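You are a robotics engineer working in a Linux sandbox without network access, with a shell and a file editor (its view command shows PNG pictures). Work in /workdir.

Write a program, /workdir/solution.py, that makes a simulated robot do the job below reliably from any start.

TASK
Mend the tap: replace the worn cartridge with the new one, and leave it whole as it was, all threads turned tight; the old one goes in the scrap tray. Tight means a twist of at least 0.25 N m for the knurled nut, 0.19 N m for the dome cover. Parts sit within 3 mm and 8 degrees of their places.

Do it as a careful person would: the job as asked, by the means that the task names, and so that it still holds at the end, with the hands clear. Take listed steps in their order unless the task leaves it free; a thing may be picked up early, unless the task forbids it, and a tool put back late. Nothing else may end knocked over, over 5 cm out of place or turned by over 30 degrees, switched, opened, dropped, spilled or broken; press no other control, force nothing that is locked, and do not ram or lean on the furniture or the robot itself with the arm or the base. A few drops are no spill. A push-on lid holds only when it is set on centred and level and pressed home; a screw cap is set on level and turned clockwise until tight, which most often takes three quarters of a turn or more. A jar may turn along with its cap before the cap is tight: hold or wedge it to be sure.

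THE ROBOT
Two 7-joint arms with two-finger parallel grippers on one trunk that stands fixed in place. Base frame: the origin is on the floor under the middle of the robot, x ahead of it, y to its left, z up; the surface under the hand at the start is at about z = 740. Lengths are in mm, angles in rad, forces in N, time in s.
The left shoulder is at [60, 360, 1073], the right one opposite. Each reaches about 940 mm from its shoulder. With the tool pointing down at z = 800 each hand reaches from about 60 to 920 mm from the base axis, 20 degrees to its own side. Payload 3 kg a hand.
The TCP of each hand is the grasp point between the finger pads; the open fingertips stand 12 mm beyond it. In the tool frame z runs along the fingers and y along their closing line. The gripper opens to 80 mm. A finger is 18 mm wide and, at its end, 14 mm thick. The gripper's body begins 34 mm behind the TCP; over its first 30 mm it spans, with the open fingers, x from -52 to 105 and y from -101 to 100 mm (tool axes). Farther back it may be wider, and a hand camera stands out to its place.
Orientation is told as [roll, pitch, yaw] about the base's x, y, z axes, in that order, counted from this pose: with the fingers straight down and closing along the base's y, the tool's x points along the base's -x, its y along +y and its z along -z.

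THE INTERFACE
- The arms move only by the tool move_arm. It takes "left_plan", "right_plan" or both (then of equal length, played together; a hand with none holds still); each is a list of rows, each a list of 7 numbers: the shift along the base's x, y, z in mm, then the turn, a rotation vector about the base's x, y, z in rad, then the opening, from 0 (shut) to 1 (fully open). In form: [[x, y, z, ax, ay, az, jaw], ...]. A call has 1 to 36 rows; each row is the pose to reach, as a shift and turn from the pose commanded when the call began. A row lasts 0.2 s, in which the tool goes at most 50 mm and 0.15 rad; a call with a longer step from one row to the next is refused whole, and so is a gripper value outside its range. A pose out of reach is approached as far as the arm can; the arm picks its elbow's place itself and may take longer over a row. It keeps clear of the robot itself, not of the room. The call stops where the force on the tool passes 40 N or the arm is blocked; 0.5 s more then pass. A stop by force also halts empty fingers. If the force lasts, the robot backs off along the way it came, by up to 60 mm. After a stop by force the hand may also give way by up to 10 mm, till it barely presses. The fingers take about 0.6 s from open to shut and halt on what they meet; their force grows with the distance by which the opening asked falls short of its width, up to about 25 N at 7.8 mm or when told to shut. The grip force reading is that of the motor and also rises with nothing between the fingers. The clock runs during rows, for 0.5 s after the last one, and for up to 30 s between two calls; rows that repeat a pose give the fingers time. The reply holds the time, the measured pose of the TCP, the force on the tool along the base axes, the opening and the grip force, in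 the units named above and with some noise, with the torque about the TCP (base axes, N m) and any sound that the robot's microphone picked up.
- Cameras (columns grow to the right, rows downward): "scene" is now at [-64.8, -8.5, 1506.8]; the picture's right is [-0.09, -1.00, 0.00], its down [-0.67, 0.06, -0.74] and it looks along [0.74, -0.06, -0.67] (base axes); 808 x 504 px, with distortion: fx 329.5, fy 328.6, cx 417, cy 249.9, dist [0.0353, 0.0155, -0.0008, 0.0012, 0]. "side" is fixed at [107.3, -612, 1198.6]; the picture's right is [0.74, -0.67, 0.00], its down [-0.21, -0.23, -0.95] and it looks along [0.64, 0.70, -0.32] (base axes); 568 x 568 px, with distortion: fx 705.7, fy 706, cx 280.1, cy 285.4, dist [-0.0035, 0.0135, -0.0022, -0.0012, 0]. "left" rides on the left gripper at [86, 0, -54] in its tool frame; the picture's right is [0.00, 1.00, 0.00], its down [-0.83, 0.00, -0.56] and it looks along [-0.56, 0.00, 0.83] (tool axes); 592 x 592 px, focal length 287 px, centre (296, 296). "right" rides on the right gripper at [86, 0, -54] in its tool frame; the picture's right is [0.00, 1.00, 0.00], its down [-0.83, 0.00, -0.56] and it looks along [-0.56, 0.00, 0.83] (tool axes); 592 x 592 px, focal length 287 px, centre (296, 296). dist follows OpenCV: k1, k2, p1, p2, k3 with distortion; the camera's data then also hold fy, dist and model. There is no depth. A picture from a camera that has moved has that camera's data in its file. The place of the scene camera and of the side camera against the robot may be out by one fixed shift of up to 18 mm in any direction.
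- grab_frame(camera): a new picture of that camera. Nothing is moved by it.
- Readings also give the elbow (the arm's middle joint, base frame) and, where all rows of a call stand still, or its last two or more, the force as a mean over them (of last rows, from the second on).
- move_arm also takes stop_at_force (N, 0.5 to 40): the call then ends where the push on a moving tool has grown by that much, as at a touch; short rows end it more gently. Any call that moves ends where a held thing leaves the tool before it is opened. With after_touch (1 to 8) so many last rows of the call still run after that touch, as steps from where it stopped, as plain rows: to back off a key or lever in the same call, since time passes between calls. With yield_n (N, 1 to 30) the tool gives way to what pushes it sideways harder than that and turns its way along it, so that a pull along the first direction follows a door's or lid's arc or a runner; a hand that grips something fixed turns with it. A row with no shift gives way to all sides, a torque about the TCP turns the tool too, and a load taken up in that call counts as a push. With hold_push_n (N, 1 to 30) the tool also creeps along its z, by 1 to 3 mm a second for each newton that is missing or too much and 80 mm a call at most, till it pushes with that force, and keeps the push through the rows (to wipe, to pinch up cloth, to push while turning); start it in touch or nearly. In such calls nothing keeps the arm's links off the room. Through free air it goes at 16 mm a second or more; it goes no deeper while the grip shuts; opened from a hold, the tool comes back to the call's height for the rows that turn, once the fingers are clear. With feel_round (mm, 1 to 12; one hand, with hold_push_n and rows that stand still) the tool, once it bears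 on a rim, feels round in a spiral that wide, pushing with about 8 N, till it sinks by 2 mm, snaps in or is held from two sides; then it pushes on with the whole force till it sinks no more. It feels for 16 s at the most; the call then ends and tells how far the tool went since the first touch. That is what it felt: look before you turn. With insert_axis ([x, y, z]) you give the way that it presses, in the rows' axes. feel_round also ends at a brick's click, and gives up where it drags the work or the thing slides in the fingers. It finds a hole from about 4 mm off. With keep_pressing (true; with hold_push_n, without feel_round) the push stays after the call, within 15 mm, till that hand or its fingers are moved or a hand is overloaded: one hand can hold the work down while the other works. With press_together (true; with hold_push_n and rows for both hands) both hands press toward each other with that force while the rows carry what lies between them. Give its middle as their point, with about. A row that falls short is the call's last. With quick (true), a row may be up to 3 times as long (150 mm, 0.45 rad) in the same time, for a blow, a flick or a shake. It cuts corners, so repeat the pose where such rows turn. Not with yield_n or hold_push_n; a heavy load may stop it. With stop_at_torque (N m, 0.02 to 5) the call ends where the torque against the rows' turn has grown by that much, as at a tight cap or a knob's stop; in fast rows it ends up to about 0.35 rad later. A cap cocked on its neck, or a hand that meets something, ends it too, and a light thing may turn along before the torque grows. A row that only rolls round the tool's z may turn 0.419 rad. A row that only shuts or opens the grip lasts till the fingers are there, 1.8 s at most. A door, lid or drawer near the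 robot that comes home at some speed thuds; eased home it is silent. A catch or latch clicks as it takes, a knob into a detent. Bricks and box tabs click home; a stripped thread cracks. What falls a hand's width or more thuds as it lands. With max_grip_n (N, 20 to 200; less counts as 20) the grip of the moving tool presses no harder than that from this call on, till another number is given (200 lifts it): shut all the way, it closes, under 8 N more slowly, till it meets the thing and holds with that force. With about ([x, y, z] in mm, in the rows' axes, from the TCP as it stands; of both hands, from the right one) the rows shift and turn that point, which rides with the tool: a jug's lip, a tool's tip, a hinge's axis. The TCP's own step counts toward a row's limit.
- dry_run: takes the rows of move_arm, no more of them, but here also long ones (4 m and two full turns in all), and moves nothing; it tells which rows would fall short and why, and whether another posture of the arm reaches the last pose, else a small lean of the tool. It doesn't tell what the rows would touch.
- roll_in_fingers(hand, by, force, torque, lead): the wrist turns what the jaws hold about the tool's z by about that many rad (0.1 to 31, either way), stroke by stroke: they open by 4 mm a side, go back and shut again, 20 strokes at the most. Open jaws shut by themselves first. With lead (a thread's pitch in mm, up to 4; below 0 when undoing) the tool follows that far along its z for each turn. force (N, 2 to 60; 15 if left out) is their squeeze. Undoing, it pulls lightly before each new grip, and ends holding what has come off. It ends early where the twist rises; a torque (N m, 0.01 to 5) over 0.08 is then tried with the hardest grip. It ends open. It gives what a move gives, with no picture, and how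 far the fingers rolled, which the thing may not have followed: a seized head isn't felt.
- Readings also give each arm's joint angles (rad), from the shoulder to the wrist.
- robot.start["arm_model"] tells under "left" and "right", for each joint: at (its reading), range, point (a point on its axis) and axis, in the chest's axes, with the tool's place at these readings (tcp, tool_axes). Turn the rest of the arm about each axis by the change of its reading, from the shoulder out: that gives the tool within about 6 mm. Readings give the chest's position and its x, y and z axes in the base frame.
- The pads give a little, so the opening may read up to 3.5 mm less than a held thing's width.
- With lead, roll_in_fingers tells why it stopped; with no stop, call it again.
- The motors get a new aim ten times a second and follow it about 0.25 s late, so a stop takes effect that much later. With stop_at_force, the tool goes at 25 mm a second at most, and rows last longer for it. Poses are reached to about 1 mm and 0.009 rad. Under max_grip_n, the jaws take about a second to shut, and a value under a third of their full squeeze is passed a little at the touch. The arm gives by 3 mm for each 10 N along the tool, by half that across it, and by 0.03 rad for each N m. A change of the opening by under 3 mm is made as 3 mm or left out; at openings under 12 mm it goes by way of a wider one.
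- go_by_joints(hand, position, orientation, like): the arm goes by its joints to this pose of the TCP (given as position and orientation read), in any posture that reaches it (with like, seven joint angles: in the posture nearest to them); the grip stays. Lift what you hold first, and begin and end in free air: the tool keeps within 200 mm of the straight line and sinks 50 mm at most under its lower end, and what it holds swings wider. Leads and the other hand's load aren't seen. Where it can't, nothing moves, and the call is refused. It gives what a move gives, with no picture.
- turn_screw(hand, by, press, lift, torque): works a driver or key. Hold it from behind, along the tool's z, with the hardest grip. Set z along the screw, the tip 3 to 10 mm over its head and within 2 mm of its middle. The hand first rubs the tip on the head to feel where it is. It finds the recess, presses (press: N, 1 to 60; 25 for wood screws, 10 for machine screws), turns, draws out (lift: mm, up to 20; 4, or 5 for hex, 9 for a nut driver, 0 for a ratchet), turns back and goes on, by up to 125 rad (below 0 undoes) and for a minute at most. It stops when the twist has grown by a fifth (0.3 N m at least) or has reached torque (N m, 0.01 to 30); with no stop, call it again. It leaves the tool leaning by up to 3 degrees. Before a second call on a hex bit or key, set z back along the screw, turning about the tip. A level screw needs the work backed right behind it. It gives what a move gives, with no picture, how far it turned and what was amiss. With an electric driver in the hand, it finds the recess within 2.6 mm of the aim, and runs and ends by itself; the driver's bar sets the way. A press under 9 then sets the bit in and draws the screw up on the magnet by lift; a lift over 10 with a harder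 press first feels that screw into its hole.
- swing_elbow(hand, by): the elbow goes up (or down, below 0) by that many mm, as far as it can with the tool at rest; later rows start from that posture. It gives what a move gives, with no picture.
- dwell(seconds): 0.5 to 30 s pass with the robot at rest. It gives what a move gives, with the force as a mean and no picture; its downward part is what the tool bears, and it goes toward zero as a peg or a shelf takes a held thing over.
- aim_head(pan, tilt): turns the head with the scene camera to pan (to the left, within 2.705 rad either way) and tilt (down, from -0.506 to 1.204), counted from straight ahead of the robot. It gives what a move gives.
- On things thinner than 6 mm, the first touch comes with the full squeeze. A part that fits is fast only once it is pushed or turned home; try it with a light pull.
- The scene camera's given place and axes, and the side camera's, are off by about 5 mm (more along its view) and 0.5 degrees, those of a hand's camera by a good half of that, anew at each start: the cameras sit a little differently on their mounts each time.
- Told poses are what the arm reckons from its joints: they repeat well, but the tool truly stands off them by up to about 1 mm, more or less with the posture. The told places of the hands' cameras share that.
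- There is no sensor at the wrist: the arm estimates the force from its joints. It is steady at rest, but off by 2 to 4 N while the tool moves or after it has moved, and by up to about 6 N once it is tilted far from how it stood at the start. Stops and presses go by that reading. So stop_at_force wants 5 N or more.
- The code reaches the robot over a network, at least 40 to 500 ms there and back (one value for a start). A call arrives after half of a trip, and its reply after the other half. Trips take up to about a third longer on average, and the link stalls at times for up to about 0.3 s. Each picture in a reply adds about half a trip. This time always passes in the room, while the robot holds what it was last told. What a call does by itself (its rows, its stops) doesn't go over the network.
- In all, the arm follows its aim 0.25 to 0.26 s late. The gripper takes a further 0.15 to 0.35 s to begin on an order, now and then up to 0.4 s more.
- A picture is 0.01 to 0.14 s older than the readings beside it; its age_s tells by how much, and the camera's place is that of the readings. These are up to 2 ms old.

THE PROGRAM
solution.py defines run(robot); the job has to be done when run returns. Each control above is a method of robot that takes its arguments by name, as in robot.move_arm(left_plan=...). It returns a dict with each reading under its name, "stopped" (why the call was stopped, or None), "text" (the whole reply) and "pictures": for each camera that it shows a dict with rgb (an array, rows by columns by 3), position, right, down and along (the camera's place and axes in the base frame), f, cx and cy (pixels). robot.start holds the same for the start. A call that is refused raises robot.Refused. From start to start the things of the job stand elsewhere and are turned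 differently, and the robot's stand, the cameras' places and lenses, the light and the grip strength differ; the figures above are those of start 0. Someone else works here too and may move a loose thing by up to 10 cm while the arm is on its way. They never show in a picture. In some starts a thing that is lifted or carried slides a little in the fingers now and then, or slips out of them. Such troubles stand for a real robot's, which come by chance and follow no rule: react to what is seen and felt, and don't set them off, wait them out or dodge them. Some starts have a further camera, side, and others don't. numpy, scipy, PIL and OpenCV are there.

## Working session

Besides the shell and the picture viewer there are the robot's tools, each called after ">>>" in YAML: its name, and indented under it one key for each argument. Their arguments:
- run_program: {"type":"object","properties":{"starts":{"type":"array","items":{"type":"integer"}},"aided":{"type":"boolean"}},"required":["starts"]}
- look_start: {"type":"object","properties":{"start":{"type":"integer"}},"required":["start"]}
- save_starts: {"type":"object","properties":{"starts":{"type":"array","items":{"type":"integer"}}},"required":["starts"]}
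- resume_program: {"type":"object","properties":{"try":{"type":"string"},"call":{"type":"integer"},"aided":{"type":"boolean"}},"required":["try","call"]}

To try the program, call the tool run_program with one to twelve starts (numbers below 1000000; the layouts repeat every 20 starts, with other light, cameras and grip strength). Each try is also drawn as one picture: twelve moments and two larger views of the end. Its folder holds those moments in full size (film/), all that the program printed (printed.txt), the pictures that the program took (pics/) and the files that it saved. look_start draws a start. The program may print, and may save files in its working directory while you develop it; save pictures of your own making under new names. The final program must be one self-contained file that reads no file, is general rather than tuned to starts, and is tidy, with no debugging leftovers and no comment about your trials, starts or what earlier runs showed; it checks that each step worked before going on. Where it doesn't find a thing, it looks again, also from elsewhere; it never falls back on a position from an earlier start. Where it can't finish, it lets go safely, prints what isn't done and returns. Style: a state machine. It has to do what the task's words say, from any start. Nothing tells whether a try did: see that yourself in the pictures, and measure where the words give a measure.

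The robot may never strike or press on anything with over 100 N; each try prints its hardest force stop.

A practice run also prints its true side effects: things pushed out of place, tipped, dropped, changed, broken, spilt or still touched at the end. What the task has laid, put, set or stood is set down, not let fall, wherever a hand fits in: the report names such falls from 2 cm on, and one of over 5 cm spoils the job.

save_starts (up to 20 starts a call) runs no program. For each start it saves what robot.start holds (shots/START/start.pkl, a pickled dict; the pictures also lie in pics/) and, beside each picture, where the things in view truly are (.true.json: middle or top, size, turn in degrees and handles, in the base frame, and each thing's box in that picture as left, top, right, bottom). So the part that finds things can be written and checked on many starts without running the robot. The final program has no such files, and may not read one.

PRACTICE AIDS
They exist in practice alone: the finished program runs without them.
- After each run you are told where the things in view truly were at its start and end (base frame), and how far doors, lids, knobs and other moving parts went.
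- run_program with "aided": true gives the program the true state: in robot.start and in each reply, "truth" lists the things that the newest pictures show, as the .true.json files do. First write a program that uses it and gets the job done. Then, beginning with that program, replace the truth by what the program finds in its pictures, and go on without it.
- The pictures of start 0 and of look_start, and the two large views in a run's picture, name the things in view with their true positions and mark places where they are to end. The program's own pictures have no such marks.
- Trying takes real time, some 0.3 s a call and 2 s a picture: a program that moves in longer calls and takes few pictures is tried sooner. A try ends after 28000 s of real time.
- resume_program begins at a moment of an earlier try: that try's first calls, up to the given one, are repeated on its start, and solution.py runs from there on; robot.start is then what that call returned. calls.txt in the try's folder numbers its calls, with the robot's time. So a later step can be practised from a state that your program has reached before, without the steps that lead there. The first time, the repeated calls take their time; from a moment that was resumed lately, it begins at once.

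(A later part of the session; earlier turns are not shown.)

```bash
cd /workdir && sed -n 1,500p src/p4_job.py
```

```text
# ------------------------------------------------------------------- the job

class State(Enum):
    FIND_TAP = auto()
    MEASURE = auto()
    FIND_KIT = auto()
    CHOOSE = auto()
    TAKE_OFF = auto()
    HAND_OVER = auto()
    PUT_DOWN = auto()
    CHECK_PLACE = auto()
    PICK_UP = auto()
    SEAT = auto()
    FASTEN = auto()
    RECOVER = auto()
    GIVE_UP = auto()
    WITHDRAW = auto()
    END = auto()


MENDED = [NEW, NUT, DOME, LEVER]
TRAVEL_HEIGHT = 200.0       # of the TCP above the board: the fingers clear the lever
MOST_LEAN = 0.85            # of a hand that works on the board
MEETING_PLACES = lattice((130,), (-120, 120), (235,))       # for two hands, in the tap's frame
TOPPLED = pitched(np.pi / 2)        # the attitude that a fallen part is taken to have till it is seen
STROKE = 2.4                # one turn of the wrist on a thread
TWIST_MARGIN = 1.4          # a measured twist has to be so many times what is asked for
FAILURES_ALLOWED = 5        # of one step with one part
STEPS_ALLOWED = 150


class Job:
    def __init__(self, robot):
        self.robot = robot
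        self.arms = [Arm(robot, 'left'), Arm(robot, 'right')]
        self.board = TABLE_HEIGHT + BOARD_THICKNESS
        self.measured = False                       # the board's height has been felt
        self.tap = self.tray = None
        self.stack = [WORN, NUT, DOME, LEVER]       # what is on the tap, from the bottom up
        self.loose = {}                             # where the other parts were last known to be
        self.tight = {NUT, DOME}                    # whose threads are turned tight
        self.fastened = set()                       # put back and seen to be home
        self.scrapped = False
        self.part = None                            # the part being worked on
        self.held = None                            # its pose in the hand, while it is held
        self.spot = None                            # where it is to be put down; None for the tray
        self.astray = False                         # it has not yet been seen in a proper place
        self.slipped = False

    def run(self, state=State.FIND_TAP):
        failures, steps = Counter(), 0
        while state is not State.END:
            steps += 1
            try:
                state = getattr(self, state.name.lower())()
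            except (Trouble, self.robot.Refused) as trouble:
                print(f'{state.name}: {trouble}')
                self.slipped |= isinstance(trouble, Slip)
                failures[state, self.part] += 1
                if state in (State.GIVE_UP, State.WITHDRAW):
                    state = State.END
                else:
                    state = State.RECOVER if failures[state, self.part] <= FAILURES_ALLOWED else State.GIVE_UP
            if state is State.CHOOSE and steps > STEPS_ALLOWED:
                state = State.GIVE_UP
        self.report()

    def report(self):
        missing = [f'the {part.name} is not fast in its place' for part in MENDED if part not in self.fastened]
        if not self.scrapped:
            missing.append('the worn cartridge is not in the scrap tray')
        print('Not done: ' + '; '.join(missing) + '.' if missing else 'The tap is mended.')

    # ---- the lie of the land

    def in_tray(self, points):
        return (abs(self.tray.inward(points)[..., :2]) < TRAY.edges[:, :2].max(0)).all(-1)

    def ground(self, points):
        """These points, set on what lies under them: block, tray, board or table."""
        x, y, _ = self.tap.inward(points).T
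        height = np.select([(abs(x - 15) < 70) & (abs(y) < 100),
                            self.in_tray(points) if self.tray else False,
                            (abs(x - 70) < 160) & (abs(y) < 440)],
                           [BLOCK_HEIGHT, TRAY_FLOOR, 0.0], -BOARD_THICKNESS)
        return points * [1, 1, 0] + np.multiply.outer(self.board + height, UP)

    def obstacles(self, without=None):
        """Points all over what a hand could run into."""
        clouds = [self.tap.outward(np.vstack([tap_shape(self.stack).cloud, SURROUNDINGS]))]
        if self.tray:
            clouds.append(self.tray.outward(TRAY.cloud))
        clouds += [pose.outward(part.whole.cloud) for part, pose in self.loose.items() if part is not without]
        return np.vstack(clouds)

    def seat_pose(self, part):
        return self.tap.along(part.seat)

    def stands_on_board(self, pose):
        return pose.tilt < 0.01 and abs(pose.position[2] - self.board) < 2

    # ---- moving about

    @property
    def travel_height(self):
        hanging = -self.held.outward(self.part.whole.cloud)[:, 2].min() if self.held else 0.0
        return self.board + max(TRAVEL_HEIGHT, hanging + 165)

    def rise(self):
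        arm = self.arm
        if arm.aim.position[2] < self.travel_height:
            arm.go(at_height(arm.aim.position, self.travel_height), step=25)

    def travel(self, point, yaw, opening=None):
        """Up, across and down to an upright pose at or above the travel height."""
        self.rise()
        if np.hypot(self.arm.lean, self.arm.cant) > 0.5:
            self.arm.go(lean=0.0, cant=0.0)
        self.arm.go(at_height(point, max(point[2], self.travel_height)), yaw, lean=0.0, cant=0.0, opening=opening)
        if self.held:
            self.check_grip()

    def hover(self, stance, above, opening=None):
        """Bring the hand over a stance, tilted as it will be there."""
        tilt = dict(lean=stance.lean, cant=stance.cant)
        point = stance.point + above * stance.way_out / stance.way_out[2]
        self.travel(point, stance.yaw, opening)
        if np.hypot(stance.lean, stance.cant) > 0.2:
            self.arm.go(**tilt)
        self.arm.go(point, step=25, **tilt)

    def feel_down(self, point, step, force):
        """Lower the TCP toward a point; True if the hand comes to stand on something first."""
        for _ in range(4):
            if not self.arm.move(point, step=step, stop_at_force=force):
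                return False
            if self.is_blocked():
                break
        return True

    def is_blocked(self):
        """After a stop by force: whether the hand really stands on something."""
        arm = self.arm
        height = arm.pose.position[2]
        arm.shift(-2.5, step=1.5)
        blocked = arm.pose.position[2] > height - 1.0
        arm.shift(2.5 if blocked else 0.0)
        return blocked

    def rest_place(self, arm):
        return np.array([400.0, arm.shoulder[1] * 1.35, self.board + 340])

    def use(self, arm):
        """Make this the working arm; the other one goes out of its way."""
        for other in self.arms:
            if other is not arm and apart(other.aim.position, self.rest_place(other)) > 10:
                self.arm = other
                self.travel(self.rest_place(other), 0.0)
        self.arm = arm

    def nearest_arm(self, point):
        return min(self.arms, key=lambda arm: arm.stretch(point))

    def best_stance(self, options, opening, floor):
        """Of these pairs of a cost and a stance over a floor, the best that has room and is in reach."""
        arm, ranked = self.arm, []
        obstacles = self.obstacles(self.part)
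        obstacles = obstacles[obstacles[:, 2] > floor + 2]
        for cost, stance in options:
            stance.yaw = arm.wrist_yaw(stance.yaw, stance.point)
            axes, way_out = stance.axes, stance.way_out
            room = min(clearance(obstacles, Pose(stance.point + out * way_out + above * UP, axes), opening)
                       for out, above in ((0, 0), (30, 0), (40, 25), (40, 60), (40, 110)))
            if room > 3:
                ranked.append((cost + 4 * abs(stance.yaw - 0.5 * arm.easy_yaw(stance.point)) - min(room, 25),
                               stance))
        ranked.sort(key=lambda entry: entry[0])
        return next((stance for _, stance in ranked[:80] if arm.can_reach(stance, self.travel_height)), None)

    # ---- looking

    def look_down(self, point, ahead=CAMERA_BEHIND, higher=0.0, yaw=None):
        """A view of a point from above, with the TCP `ahead` of it (86 puts the camera right over it)."""
        arm, obstacles = self.arm, self.obstacles()
        height = self.travel_height + higher
        wanted = arm.yaw if yaw is None else yaw
        options = []
        for turn in span(np.pi, 0.3):
            option = arm.wrist_yaw(wanted + turn, point)
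            place = at_height(point, height) + ahead * heading(option)
            beyond = max(0.0, arm.stretch(place) - EASY_REACH + 10)
            place = place + beyond * at_height(arm.shoulder - place, 0) / arm.stretch(place)
            if clearance(obstacles, Pose(place, hand_axes(option)), FULL_OPENING) > 8:
                options.append((abs(option - wanted) + beyond / 10, Stance(place, option)))
        for _, stance in sorted(options, key=lambda entry: entry[0]):
            if arm.can_reach(stance, height):
                self.travel(stance.point, stance.yaw)
                return arm.look() if arm.board_tint.any() else self.white_balanced(self.tap.position)
        raise Trouble('no place to look from is in reach')

    def white_balanced(self, near):
        """A view in which the board beside this point sets the camera's idea of colours."""
        view = self.arm.look()
        tint = view.usual_tint(near + lattice(np.arange(-200, 60, 10), span(420, 10)))
        self.arm.board_tint = self.arm.board_tint + tint
        view.tint -= tint
        return view

    def look_at_tap(self, yaw=None):
        """Bring the tap's pose up to date, and return the view."""
        for _ in range(3):
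            view = self.look_down(self.tap.position, 70, yaw=yaw)
            pose = track_tap(view, self.stack, self.tap)
            if pose:
                self.tap = Pose(at_height(pose.position, self.board), pose.axes)
                return view
            found = find_tap(self.look_down(self.tap.position, 0, 100), self.stack, self.tap.position, 150)
            if found and found[0][0] > 0.4:
                self.tap = Pose(at_height(found[1].position, self.board), found[1].axes)
        raise Trouble('the tap does not look as it should')

    def reach_for(self, point):
        """With an empty hand, get ready to look at this point: with the other arm if it is too far."""
        if self.held:
            return
        if self.arm.stretch(point) > EASY_REACH + 60:
            self.use(self.nearest_arm(point))
        if not self.arm.calibrated:
            self.fit_camera(*self.views_round_tap(), 0.3)

    def search_points(self, last):
        """Where to look for a thing: its last place, then all over the board."""
        points = self.tap.outward(np.vstack([lattice((70,), (-110, 110, -330, 330)),
                                             lattice((-20, 190), (-150, 150))]))
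        if last is None:
            return list(points)
        return [last.position] + sorted(points, key=lambda point: apart(point, last.position))

    def behind_tap(self, view, points):
        """Whether the camera's lines of sight to these points pass through the tap."""
        shares = np.linspace(0, 1, 40)[:, None, None]
        probes = self.tap.inward(points + shares * (view.camera.position - points))
        return ((np.hypot(probes[..., 0], probes[..., 1]) < 28) & (probes[..., 2] < 150)).any(0)

    def locate(self, part):
        """Find a loose part, and measure its pose."""
        pose = next(filter(None, self.sightings(part, self.loose.get(part))), None)
        if pose is None:
            raise Trouble(f'the {part.name} is not to be found')
        self.loose[part] = pose
        return pose

    def sightings(self, part, last):
        """Tries at finding a loose part, the likeliest first; each gives its pose or None."""
        stood = last is None or last.tilt < 0.3
        if last and apart(last.position, self.tap.position) < 90:
            yield self.measure_askew(part, self.seat_pose(part).along(part.middle).position, 54)
        if last and stood:
            yield self.measure_standing(part, last.position)
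        for point in self.search_points(last):
            self.reach_for(point)
            view = self.look_down(point, 0, 40)
            ground = self.ground(point + lattice(span(190, 3), span(190, 3)))
            for middle in find_resting(view, part, ground[~self.behind_tap(view, ground)])[:2]:
                if stood:
                    yield self.measure_standing(part, middle)
                pose = self.measure_askew(part, self.ground(middle) + 3 * UP, 33)
                if pose and pose.tilt < 0.15:
                    yield self.measure_standing(part, pose.position)
                yield pose

    def measure_standing(self, part, point):
        """The pose of a part that stands upright near this point, measured from straight above; or None."""
        for _ in range(3):
            self.reach_for(point)
            view = self.look_down(point)
            pose = find_standing(view, part, self.ground(point), 120)
            if pose is None or self.behind_tap(view, pose.position[None])[0]:
                break
            point = pose.position
            if apart(point, view.camera.position) < 14 and abs(self.ground(point) - point)[2] < 2:
                return pose
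        return None

    def measure_askew(self, part, point, higher):
        """The pose of a part in any attitude near this point or somewhat higher, seen from two sides; or None."""
        self.reach_for(point)
        toward_tap = np.arctan2(*(self.tap.position - point)[1::-1])
        yaw = toward_tap if 20 < apart(point, self.tap.position) < 200 else self.arm.easy_yaw(point)
        views = [self.look_down(point, 20, yaw=yaw + turn) for turn in (-1.1, 1.1)]
        quality, pose = find_askew(views, part, point + lattice(span(15, 3), span(15, 3), np.arange(0, higher, 3)))
        return pose if quality > 0.5 else None

    def locate_tray(self):
        for point in self.search_points(self.tray):
            for _ in range(2):
                self.reach_for(point)
                pose = find_tray(self.look_down(point, 20, 30), at_height(point, self.board), 250)
                if pose is None:
                    break
                self.tray, seen_at = pose, point
                point = pose.position
                if apart(point, seen_at) < 120:
                    return
        raise Trouble('the scrap tray is not to be found')

    def free_spots(self, arms):
        """Places for the part on the board that these arms reach, the best first."""
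        taken = cKDTree(self.obstacles(self.part)[:, :2])
        busy = self.tray.position if self.tray else self.tap.position
        wanted = HANDLE_LENGTH + 10 if self.part is LEVER else 68
        ranked = []
        for place in lattice(np.arange(0, 190, 20), span(380, 20)):
            point = self.tap.outward(place)
            room, stretch = taken.query(point[:2])[0], max(arm.stretch(point) for arm in arms)
            if room > 58 and stretch < EASY_REACH - 20 and not (self.tray and self.in_tray(point)):
                ranked.append((apart(point, self.tap.position) - 0.3 * apart(point, busy) + 0.5 * stretch
                               + 8 * max(0, wanted - room) + 150 * (abs(place[1]) < 170)
                               + 2 * max(0, place[0] - 160), point))
        return [point for _, point in sorted(ranked, key=lambda entry: entry[0])]

    def free_spot(self, arms):
        """The best of those places that is seen to be bare."""
        view = None
        for point in self.free_spots(arms):
            patch = point + np.vstack([ring(radius, 0, 24)[:, :3] for radius in (8, 20, 32, 44)])
            if not (view and apart(point, view.camera.position) < 170
                    and view.shows(view.project(patch), 5).all()):
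                view = self.look_down(point, 20, 20)
            if view.made_of('beige', patch).mean() > 0.97:
                return point
        raise Trouble('there is no free place on the board')

    # ---- states: getting to know the place

    def find_tap(self):
        for view in self.first_views():
            centre = np.array([600.0, 0.0, self.board])
            view.tint -= view.usual_tint(centre + lattice(span(200, 10), span(450, 10)))
            guess = find_tap(view, self.stack, centre, 380)
            if guess is None or guess[0][0] < 0.3:
                continue
            self.use(self.nearest_arm(guess[1].position))
            self.travel(at_height(guess[1].position, self.board + 310), 0.0, FULL_OPENING)
            found = find_tap(self.white_balanced(guess[1].position), self.stack, guess[1].position, 150)
            if found and found[0][0] > 0.45:
                self.tap = found[1]
                return State.MEASURE
        raise Trouble('the tap is not to be found')

    def first_views(self):
        """Views to search for the tap in: from where the cameras are, then from over the table."""
        for arm in self.arms:
            yield arm.look()
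        yield View(self.robot.grab_frame(camera='scene')['pictures']['scene'], False)
        for point in lattice((620, 480), (150, -150, 400, -400), (self.board + 380,)):
            self.use(self.nearest_arm(point))
            self.travel(point, 0.0, FULL_OPENING)
            yield self.arm.look()

    def views_round_tap(self):
        """Views of the tap from all round, and its rough pose."""
        arm = self.arm
        middle = arm.easy_yaw(self.tap.position)
        self.look_down(self.tap.position, 0, 110, yaw=middle)
        views = [self.white_balanced(self.tap.position)]
        found = find_tap(views[0], self.stack, self.tap.position, 120)
        if not found or found[0][0] < 0.4:
            raise Trouble('the tap does not look as it should')
        over = at_height(found[1].position, self.board + 230)
        over += max(0.0, arm.stretch(over) - 720) * unit(at_height(arm.shoulder - over, 0))
        for yaw in middle + np.array([1.8, 0.6, -0.6, -1.8]):
            self.travel(over + 40 * heading(yaw), yaw)
            views.append(arm.look())
        return views, Pose(at_height(found[1].position, self.board), found[1].axes)

    def fit_camera(self, views, rough, height_spread):
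        """Find how the working arm's camera sits on its hand, and the tap's pose with it."""
        shape = tap_shape(self.stack)
        mount, pose = calibrate(views, shape, rough, height_spread)
        if np.median([match(view, shape, pose)[0] for view in views]) < 0.5:
            raise Trouble('the views of the tap do not agree')
        self.arm.mount, self.arm.calibrated, self.tap = mount, True, pose

    def measure(self):
        """Calibrate the camera on the tap, and feel how high the board is."""
        views, rough = self.views_round_tap()
        self.fit_camera(views, rough, 10)
        self.board = self.tap.position[2]
        spot = self.free_spot([self.arm]) + FINGERTIP * UP
        stance = self.best_stance([(0, Stance(spot, yaw)) for yaw in span(np.pi, 0.2)], 0, self.board)
        if stance is None:
            raise Trouble('there is no room to feel for the board')
        self.hover(stance, 14, opening=0)
        if not self.feel_down(spot - 12 * UP, 1.0, 6):
            raise Trouble('the board is not where it seemed to be')
        self.board = self.arm.pose.position[2] - FINGERTIP
        self.arm.shift(30, opening=FULL_OPENING)
        self.fit_camera(views, Pose(at_height(self.tap.position, self.board), self.tap.axes), 0.3)
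        self.measured = True
        return State.FIND_KIT

    def find_kit(self):
        self.locate(NEW)
        self.locate_tray()
        return State.CHOOSE

    def choose(self):
        """Decide which part is next."""
        if self.astray:
            return State.CHECK_PLACE
        if WORN in self.stack:
            self.part = self.stack[-1]
            return State.TAKE_OFF
        if self.stack and self.stack[-1] not in self.fastened:
            self.part = self.stack[-1]
            return State.FASTEN
        if not self.scrapped or len(self.stack) < len(MENDED):
            self.part = MENDED[len(self.stack)] if self.scrapped else WORN
            return State.PICK_UP
        return State.WITHDRAW

    def stretch_to_goal(self, arm):
        return arm.stretch(self.tray_point(arm) if self.part is WORN else self.tap.position)

    def reaches_goal(self, arm):
        return self.stretch_to_goal(arm) < EASY_REACH

    def choose_arm(self, start):
        """Take the arm for the part at this point.  True if it also reaches where the part is to go."""
        able = [arm for arm in self.arms if self.reaches_goal(arm) and arm.stretch(start) < EASY_REACH]
        self.use(min(able, default=self.nearest_arm(start),
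                     key=lambda arm: max(arm.stretch(start), self.stretch_to_goal(arm)) - 30 * arm.calibrated))
        self.reach_for(start)
        return bool(able)

    def tray_point(self, arm):
        """A place on the tray's floor: its middle, or a little nearer where that is far from this arm."""
        middle = self.tray.position
        nearer = np.clip(arm.stretch(middle) - EASY_REACH + 30, 0, 20)
        return self.ground(middle + nearer * unit(at_height(arm.shoulder - middle, 0)))

    def choose_spot(self, one_arm):
        """Where the part is to be put down: the tray, a place aside, or one for the other arm to go on from."""
        if not one_arm:
            return self.free_spot(self.arms)
        return None if self.part is WORN else self.free_spot([self.arm])

    # ---- holding

    @property
    def foot(self):
        """The middle of the held part's foot."""
        return self.arm.pose.outward(self.held.position)

    @property
    def holds_foot(self):
        """Whether the held part is the wrong way round in the hand."""
        return self.held.tilt > np.pi / 2 + 0.3

    def grip(self, **options):
        """Shut the fingers on the part."""
        self.arm.set_fingers(0, **options)
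        if abs(self.arm.opening - self.part.width + 0.5) > 3.5:
            self.let_go()
            raise Trouble(f'the fingers did not close on the {self.part.name}')

    def let_go(self):
        self.arm.set_fingers(max(self.part.width, self.arm.opening) + 12)
        self.held = None

    def check_grip(self):
        thinnest = 2 * min(outer for _, outer, _, _ in self.part.shape.solids)
        if self.arm.opening < thinnest - 5:
            raise Slip(f'the {self.part.name} is no longer in the fingers')

    def look_at_held(self):
        """Measure how the part sits in the fingers; True if it sits well enough to be fitted."""
        self.check_grip()
        pose = find_held(self.arm.look(), self.part, self.arm.pose, self.held)
        if pose is None:
            return False
        self.held = pose
        x, _, z = pose.along(self.part.grip).position
        return pose.tilt < 0.06 and abs(x) < 5 and -5 < z < 2.5

    def lower_round(self, point):
        """Bring the open fingers down round the part, with the TCP to this point."""
        if self.feel_down(point, 4, 10):
            raise Trouble(f'something is in the way of the fingers at the {self.part.name}')

    def lower_round_seated(self, yaw, higher=0.0):
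        """Bring the open fingers down round the part on the tap."""
        part = self.part
        point = self.seat_pose(part).along(part.grip + higher).position
        top = self.board + max(seated.seat + seated.height for seated in self.stack)
        self.hover(Stance(point, yaw), top + FINGERTIP + 6 - point[2], part.width + 16)
        self.lower_round(point)
```

```bash
cd /workdir && sed -n 501,980p src/p4_job.py
```

```text
    def lift(self, pose):
        """Lift the gripped part from this pose till it is clear.  If it sticks, it is left there."""
        arm, part, start = self.arm, self.part, self.arm.aim.position
        self.held, self.astray = pose.seen_from(arm.pose), True
        rise = 12.0
        if apart(pose.position, self.tap.position) < 45:
            top = self.board + max([COLLAR_HEIGHT] + [below.seat + below.height for below in self.stack])
            rise = max(rise, top + 6 - pose.outward(part.shape.cloud)[:, 2].min())
        if all(arm.move(start + rise * UP, step=5, stop_at_force=11) for _ in range(3)):
            self.feel_down(start, 2, 8)
            self.let_go()
            self.loose[part] = pose
            raise Trouble(f'the {part.name} sticks')
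        self.loose.pop(part, None)

    # ---- states: taking the tap apart

    def take_off(self):
        part = self.part
        self.spot = self.choose_spot(self.choose_arm(self.tap.position))
        arm = self.arm
        if part is LEVER:
            yaw = arm.wrist_yaw(self.tap.yaw + 0.7 * arm.outer_side, self.tap.position)
        else:
            yaw = arm.easy_yaw(self.tap.position) - (STROKE / 2 if part.turns else arm.wrist_middle)
        self.look_at_tap(yaw)
        self.lower_round_seated(yaw, 0.0 if part in self.tight else PITCH * part.turns)
        self.fastened.discard(part)
        if part is LEVER:
            arm.go(lean=-0.35)
            with self.block_held_down():
                self.pull_off()
        elif part.turns:
            self.unscrew()
        else:
            self.grip(max_grip_n=200)
        self.stack.pop()
        self.lift(Pose(arm.pose.position - part.grip * UP, self.tap.axes))
        self.look_at_held()
        return State.PUT_DOWN

    @contextmanager
    def block_held_down(self):
        """Meanwhile the other hand presses on a corner of the block, if it reaches there."""
        helper, = (arm for arm in self.arms if arm is not self.arm)
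        side = -helper.outer_side
        corner = self.tap.outward([70, 85 * side, BLOCK_HEIGHT + FINGERTIP])
        outward = 150 * side * self.tap.axes[:, 1]
        yaw = helper.wrist_yaw(self.tap.yaw - side * np.pi / 2, corner)
        way = [corner + outward + 130 * UP, corner + outward + 45 * UP, corner + 45 * UP, corner + 4 * UP]
        if not helper.can_reach(Stance(corner, yaw), way[2][2]):
            yield
            return
        come = []
        try:
            for point in way:
                come.append(point)
                helper.go(point, yaw, opening=0)
            helper.move(corner - 8 * UP, step=1.2)
            yield
        finally:
            for point in come[-2::-1]:
                helper.move(point)
            helper.move(self.rest_place(helper), 0.0, opening=FULL_OPENING)

    def pull_off(self):
        """Pull the lever straight up, harder step by step, till it lets go of the stem."""
        arm = self.arm
        self.grip(max_grip_n=200)
        height, force = arm.pose.position[2], arm.push
        for _ in range(8):
            arm.shift(2.5, step=1.5)
            if arm.heard('pop') or (arm.pose.position[2] > height + 5 and arm.push > force - 5):
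                return
            if arm.pose.position[2] > height + 5:
                break
        arm.move(at_height(arm.aim.position, height), step=1.5)
        self.let_go()
        raise Trouble('the lever does not come off')

    def unscrew(self):
        """Turn the part left stroke by stroke, pulling lightly, till it comes off its thread."""
        arm, part = self.arm, self.part
        lowest = self.seat_pose(part).along(part.grip).position
        first_yaw, climb = arm.yaw, PITCH * STROKE / (2 * np.pi)
        for _ in range(3 * part.turns + 6):
            self.grip(max_grip_n=200)
            start, height = arm.aim.position, arm.pose.position[2]
            if part in self.tight:
                self.tight.discard(part)
                arm.shift(climb, yaw=first_yaw + STROKE, turn=0.2)
            else:
                arm.shift(3.0)
                stopped = arm.shift(climb, yaw=first_yaw + STROKE, turn=0.4, stop_at_torque=0.5)
                if stopped or arm.pose.position[2] > height + 2.0:
                    if not arm.shift(6, step=2, stop_at_force=8) and arm.pose.position[2] > height + 6:
                        return
            risen = start[2] - lowest[2] + climb * (arm.yaw - first_yaw) / STROKE
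            arm.move(lowest + min(risen, PITCH * part.turns) * UP)
            self.let_go()
            arm.move(yaw=first_yaw, turn=0.4)
        raise Trouble(f'the {part.name} does not come off its thread')

    # ---- states: moving loose parts

    def touch_point(self, ground, axes):
        """Where the TCP is when a hand with these axes has the held part standing on this point."""
        part = Pose(np.zeros(3), axes).times(self.held)
        lowest = part.outward(self.part.whole.cloud)[:, 2].min()
        return ground - at_height(part.along(self.part.waist).position, lowest)

    def landings(self, ground):
        """(cost, stance) of the ways to set the held part down here: the squarer on one end, the better."""
        axis = self.held.axes[:, 2] * (-1 if self.holds_foot else 1)
        pitch = np.arctan2(axis[0], axis[2])
        most = np.clip(-pitch, -MOST_LEAN, MOST_LEAN)
        taken, load = cKDTree(self.obstacles(self.part)[:, :2]), self.held.outward(self.part.whole.cloud)
        for lean in np.linspace(0, most, 1 + round(abs(most) / 0.05)):
            for yaw in span(np.pi, 0.2):
                axes = hand_axes(yaw, lean)
                point = self.touch_point(ground, axes)
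                room = taken.query(Pose(point, axes).outward(load)[:, :2])[0].min()
                if room > 10 and (lean == 0 or point[2] - ground[2] > hand_depth(axes, 0) + 0.5):
                    yield 300 * abs(lean + pitch) - min(room, 50), Stance(point, yaw, lean)

    def put_down(self):
        arm, part = self.arm, self.part
        if self.spot is None:
            self.locate_tray()
        ground = self.tray_point(arm) if self.spot is None else self.spot
        stance = self.best_stance(self.landings(ground), part.width + 12, ground[2])
        if stance is None:
            raise Trouble(f'there is no room to put the {part.name} down')
        self.hover(stance, 45)
        self.look_at_held()
        touch = self.touch_point(ground, arm.aim.axes)
        arm.go(at_height(touch, arm.aim.position[2]))
        if not self.feel_down(touch + 6 * UP, 3, 8):
            self.feel_down(touch - 8 * UP, 1.2, 6)
        self.check_grip()
        if arm.pose.position[2] > touch[2] + 8:
            raise Trouble(f'something is in the way under the {part.name}')
        self.loose[part] = arm.pose.times(self.held)
        self.let_go()
        self.rise()
        return State.CHECK_PLACE

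    def check_place(self):
        """See where a part has come to rest that was put down or has slipped."""
        part = self.part
        if part is WORN and apart(self.loose[part].position, self.tray.position) < 150:
            self.locate_tray()
        pose = self.locate(part)
        middle = pose.along(part.waist).position
        above_seat = pose.position[2] - self.seat_pose(part).position[2]
        if part.turns and apart(middle, self.tap.position) < 4 and pose.tilt < 0.2 and above_seat < 9:
            del self.loose[part]
            self.stack.append(part)
            self.astray = False
            return State.TAKE_OFF
        if part is WORN and self.in_tray(middle) and middle[2] < self.board + 55:
            self.scrapped = True
        elif not self.stands_on_board(pose):
            return State.PICK_UP
        self.astray = False
        return State.CHOOSE

    def grips(self, pose, opening, floor):
        """(cost, stance) of the ways to take a part across its waist: the more along its axis, the better."""
        part = self.part
        level = np.arctan2(pose.axes[2, 1], pose.axes[2, 0])
        for spin, angle, _ in lattice(level + span(np.pi, np.pi / 16)[1:], span(np.pi, np.pi / 22)[1:]):
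            axes, from_foot = pose.axes @ turned(spin) @ pitched(angle), abs(angle) > np.pi / 2
            if axes[2, 2] < np.cos(MOST_LEAN + 0.02):
                continue
            point = pose.along(2 * part.waist - part.grip if from_foot else part.grip).position
            point += 3 * abs(np.sin(angle)) * axes[:, 2]
            point[2] = max(point[2], floor + hand_depth(axes, opening) + 1.4)
            if (np.linalg.norm(point - pose.along(part.waist).position) < 12.5
                    and self.clear_of_handle(Pose(point, axes).seen_from(pose))):
                off_axis = np.pi - abs(angle) + 0.4 if from_foot else abs(angle)
                yield 100 * off_axis + 60 * abs(axes[2, 1]), Stance.of(Pose(point, axes))

    def clear_of_handle(self, hand):
        """Whether the fingers can shut at this pose in the part's frame without meeting a handle."""
        return self.part is not LEVER or clearance(HANDLE, hand, LEVER.width) > 2

    def fitting_grips(self, pose):
        """The upright grips on a standing part from which the wrist can turn it the right way for the tap."""
        yaws = pose.yaw + (span(0.6, 0.3) if self.part is LEVER else span(np.pi, 0.2))
        easy = self.arm.easy_yaw(self.tap.position)
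        return [(0, Stance(pose.along(self.part.grip).position, yaw)) for yaw in yaws
                if not self.part.key
                or abs(wrapped(yaw + self.tap.yaw - pose.yaw - easy)) < self.arm.wrist_play - 0.1]

    def pick_up(self):
        """Take a loose part: to fit it if it can go straight to the tap, else to put it somewhere better."""
        part = self.part
        pose = self.loose[part] if self.astray else self.locate(part)
        finder, opening, stance = self.arm, part.width + 20, None
        one_arm = self.choose_arm(pose.position)
        if self.arm is not finder:
            pose = self.locate(part)
        heights = pose.outward(part.whole.cloud)[:, 2]
        floor = max(heights.min(), self.ground(pose.along(part.waist).position)[2])
        if one_arm and part is not WORN and not self.astray and self.stands_on_board(pose):
            stance = self.best_stance(self.fitting_grips(pose), opening, self.board)
        to_fit = stance is not None
        self.spot = pose.position if to_fit else self.choose_spot(one_arm)
        stance = stance or self.best_stance(self.grips(pose, opening, floor), opening, floor)
        if stance is None:
            raise Trouble(f'there is no room for the hand at the {part.name}')
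        self.hover(stance, heights.max() + FINGERTIP + 9 - stance.point[2], opening)
        seen = recheck(self.arm.look(), part.shape_at(pose), pose)
        if seen is None:
            raise Trouble(f'the {part.name} is no longer where it was')
        moved = at_height(seen.position - pose.position, 0)
        self.arm.go(self.arm.aim.position + moved)
        self.lower_round(stance.point + moved)
        self.grip(max_grip_n=200)
        self.lift(seen)
        if self.look_at_held() and to_fit:
            return State.SEAT
        return State.HAND_OVER if self.holds_foot else State.PUT_DOWN

    def meeting(self, giver, taker):
        """Stances of two hands that face each other, the taker's with its usual grip on the held part."""
        part, offer = self.part, self.held.inverse()
        fingers = offer.outward(hand_cloud(part.width + 12))
        takes = [Pose(part.grip * UP, turned(spin)) for spin in span(np.pi, np.pi / 12)[1:]]
        middle = min(self.tap.outward(MEETING_PLACES), key=lambda point: abs(point[1]))
        level = Rotation.from_rotvec([-taker.outer_side * np.pi / 2, 0, 0]).as_matrix()
        obstacles, ranked = self.obstacles(part), []
        for take in filter(self.clear_of_handle, takes):
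            room = clearance(fingers, take, part.width + 16)
            for roll in span(np.pi, np.pi / 6)[1:] if room > 4 else ():
                poses = [Pose(middle, level @ turned(roll)).times(hand) for hand in (offer, take)]
                if all(clearance(obstacles, pose, FULL_OPENING) > 15 for pose in poses):
                    stances = [Stance.of(pose) for pose in poses]
                    for arm, stance in zip((giver, taker), stances):
                        stance.yaw = arm.wrist_yaw(stance.yaw, middle)
                    ranked.append((sum((stance.yaw + 0.4 * arm.outer_side) ** 2
                                       for arm, stance in zip((giver, taker), stances)) - room / 3, stances))
        for _, (offered, taken) in sorted(ranked, key=lambda entry: entry[0])[:30]:
            if giver.can_reach(offered, middle[2]) and taker.can_reach(taken, middle[2]):
                return offered, taken
        return None

    def hand_over(self):
        """Turn a part the right way up: the other hand takes it from its top."""
        giver, part = self.arm, self.part
        taker, = (arm for arm in self.arms if arm is not giver)
        self.rise()
        stances = self.meeting(giver, taker)
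        if stances is None:
            return State.PUT_DOWN
        offered, taken = stances
        self.travel(offered.point, offered.yaw)
        giver.go(lean=offered.lean, cant=offered.cant)
        self.check_grip()
        taker.go(taken.point + 170 * taken.axes[:, 2], taken.yaw, opening=part.width + 16)
        try:
            taker.go(lean=taken.lean, cant=taken.cant)
            taker.go(taken.point + 45 * taken.axes[:, 2], step=20)
            if all(taker.move(taken.point, step=4, stop_at_force=10) for _ in range(2)):
                raise Trouble(f'the other hand does not get round the {part.name}')
            taker.set_fingers(0, max_grip_n=200)
            if abs(taker.opening - part.width) > 4:
                taker.set_fingers(part.width + 16)
                raise Trouble(f'the other hand has not got the {part.name}')
            held = giver.pose.times(self.held).seen_from(taker.pose)
            self.let_go()
            self.arm, self.held = taker, held
        finally:
            self.back_off(giver if self.arm is taker else taker)
            self.arm.go(lean=0.0, cant=0.0)
        self.look_at_held()
        self.spot = self.choose_spot(self.reaches_goal(taker))
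        return State.PUT_DOWN

    def back_off(self, arm):
        """Draw an empty hand back along its fingers, and take it to its resting place."""
        arm.move(arm.aim.along(60).position, step=8)
        arm.move(arm.aim.along(110).position)
        arm.move(lean=0.0, cant=0.0)
        arm.move(self.rest_place(arm), 0.0)

    # ---- states: putting the tap together

    def fitting_yaw(self):
        arm = self.arm
        if self.part.key:
            return arm.wrist_yaw(self.tap.yaw - self.held.yaw, self.tap.position)
        return arm.easy_yaw(self.tap.position) + STROKE / 2

    def seat(self):
        """Lower the held part into its place on the tap."""
        arm, part = self.arm, self.part
        entry = self.board + (NEW.seat + NEW.height if self.stack else COLLAR_HEIGHT)
        home = self.board + part.seat + PITCH * part.turns + (1 if part is LEVER else 0)
        for _ in range(3):
            self.look_at_tap(self.fitting_yaw())
            self.travel(self.tap.position, self.fitting_yaw())
            arm.go(at_height(self.tap.position, entry + 8 - self.held.position[2]), step=15)
            if not self.look_at_held():
                raise Trouble(f'the {part.name} has slid in the fingers')
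            self.centre_over_tap(entry + 2.5)
            if self.sink(home):
                self.stack.append(part)
                self.astray = False
                return State.FASTEN
            arm.move(at_height(arm.aim.position, entry + 8 - self.held.position[2]), step=5)
        raise Trouble(f'the {part.name} does not go into its place')

    def centre_over_tap(self, height):
        arm = self.arm
        yaw = self.fitting_yaw()
        arm.move(at_height(self.tap.position, height) - hand_axes(yaw) @ self.held.position, yaw, step=3)
        for _ in range(3):
            miss = at_height(self.tap.position - self.foot, 0)
            if np.linalg.norm(miss) < 0.4:
                break
            arm.move(arm.aim.position + 0.5 * miss)

    def sink(self, home):
        """Lower the part till its foot is at this height, feeling for the way where it catches."""
        arm = self.arm
        for attempt in range(4):
            arm.shift(home - 2.5 - self.foot[2], step=1.5, stop_at_force=8)
            self.check_grip()
            if self.foot[2] < home + 1.8:
                return True
            if attempt < 3 and self.is_blocked():
                arm.feel_in(3)
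        return False

    def fasten(self):
        part = self.part
        if part.turns:
            self.screw_on()
        elif part is LEVER:
            self.press_home()
        else:
            self.let_go()
        self.rise()
        if not self.sits_home(part):
            print(f'The {part.name} is not home; it comes off again.')
            return State.TAKE_OFF
        self.fastened.add(part)
        return State.CHOOSE

    def sits_home(self, part):
        """Whether the part is seen at the height and the yaw of its place."""
        view = self.look_at_tap()
        wanted = self.seat_pose(part)
        seen = refine([view], part.whole, wanted, [0.3, 0.3, 3, 0, 0, 0.1 * bool(part.key)])
        edges, _ = match(view, part.whole, seen)
        return (edges > 0.35 and abs(seen.position[2] - wanted.position[2]) < (5.5 if part is NEW else 2.0)
                and abs(wrapped(seen.yaw - wanted.yaw)) < 0.09)

    def released_twist(self):
        """Let go, and tell the twist that the fingers had on the part."""
        holding = self.arm.twist
        self.let_go()
        return holding - self.arm.twist

    def screw_on(self):
        """Run the part down its thread, then turn it tight."""
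        arm, part = self.arm, self.part
        first_yaw = arm.easy_yaw(self.tap.position) + STROKE / 2
        lowest = self.tap.position + (part.seat + part.grip) * UP
        if not self.held:
            self.look_at_tap(first_yaw)
            self.lower_round_seated(first_yaw, 2.0)
            self.grip()
        left, snug = arm.pose.position[2] - lowest[2], False
        for _ in range(3 * part.turns + 10):
            if snug:
                twist = self.tighten()
                if twist > TWIST_MARGIN * part.tight:
                    print(f'The {part.name} is tight at {twist:.2f} N m.')
                    self.tight.add(part)
                    return
                snug = twist > 0.12
            else:
                snug = self.run_down()
                left -= PITCH * (first_yaw - arm.yaw) / (2 * np.pi)
            arm.move(lowest + max(left, 0.5) * UP, arm.yaw if snug else first_yaw, turn=0.4)
            self.grip(max_grip_n=200 if snug else 20)
        self.let_go()
        raise Trouble(f'the {part.name} does not get tight')

    def run_down(self):
        """One stroke to the right with a light grip; True if the thread seems to be at its end."""
        arm = self.arm
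        arm.shift(-1.5, max_grip_n=20)
        stopped = arm.shift(-PITCH * STROKE / (2 * np.pi), yaw=arm.yaw - STROKE, turn=0.3, stop_at_torque=0.35)
        return self.released_twist() > 0.15 or bool(stopped)

    def tighten(self):
        """Turn on by small steps, pressing down so that the tap stays put.  Returns the twist."""
        arm = self.arm
        arm.shift(-2.0)
        idle = arm.twist
        for _ in range(4):
            arm.move(yaw=arm.yaw - 0.02)
            if arm.twist - idle > 2 * self.part.tight:
                break
        return self.released_twist()

    def press_home(self):
        """Press the lever on to the stem with the shut fingertips till it snaps."""
        arm = self.arm
        snapped = bool(self.held) and arm.heard('snap')
        if self.held:
            self.let_go()
        if snapped:
            return
        top = self.tap.position + (LEVER.seat + 28 + FINGERTIP) * UP
        self.travel(top, arm.yaw, 0)
        arm.go(top + 3 * UP, step=10)
        for _ in range(14):
            stopped = arm.shift(-2, step=1, rest=1)
            snapped = arm.heard('snap', 'click')
            if snapped or stopped:
                break
        arm.move(top + 20 * UP, step=8)
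        if not snapped:
            raise Trouble('the lever did not snap on')

    # ---- states: mishaps and ending

    def free_hand(self):
        """Open the fingers unless they carry a part, and rise."""
        arm = self.arm
        arm.adopt_pose()
        if self.held and self.slipped and self.part not in self.stack:
            self.loose[self.part] = Pose(self.ground(self.foot), TOPPLED)
        if self.slipped or self.part in self.stack:
            self.held = None
        self.slipped = False
        if not self.held and arm.opening_asked == 0:
            arm.set_fingers(arm.opening + 14)
        self.rise()

    def recover(self):
        self.free_hand()
        if not self.measured:
            return State.FIND_TAP
        if self.held:
            self.spot = self.free_spot([self.arm])
            return State.PUT_DOWN
        return State.CHOOSE if self.tray else State.FIND_KIT

    def give_up(self):
        """Set down what the hand still carries."""
        self.free_hand()
        if self.held:
            ground = next(iter(self.free_spots([self.arm])), self.ground(self.foot))
            self.travel(ground, self.arm.wrist_yaw(self.arm.yaw, ground))
            self.feel_down(self.touch_point(ground, self.arm.aim.axes) - 8 * UP, 2, 8)
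            self.let_go()
        return State.WITHDRAW

    def withdraw(self):
        self.use(self.arm)
        self.travel(self.rest_place(self.arm), 0.0, FULL_OPENING)
        return State.END


def run(robot):
    Job(robot).run()
```

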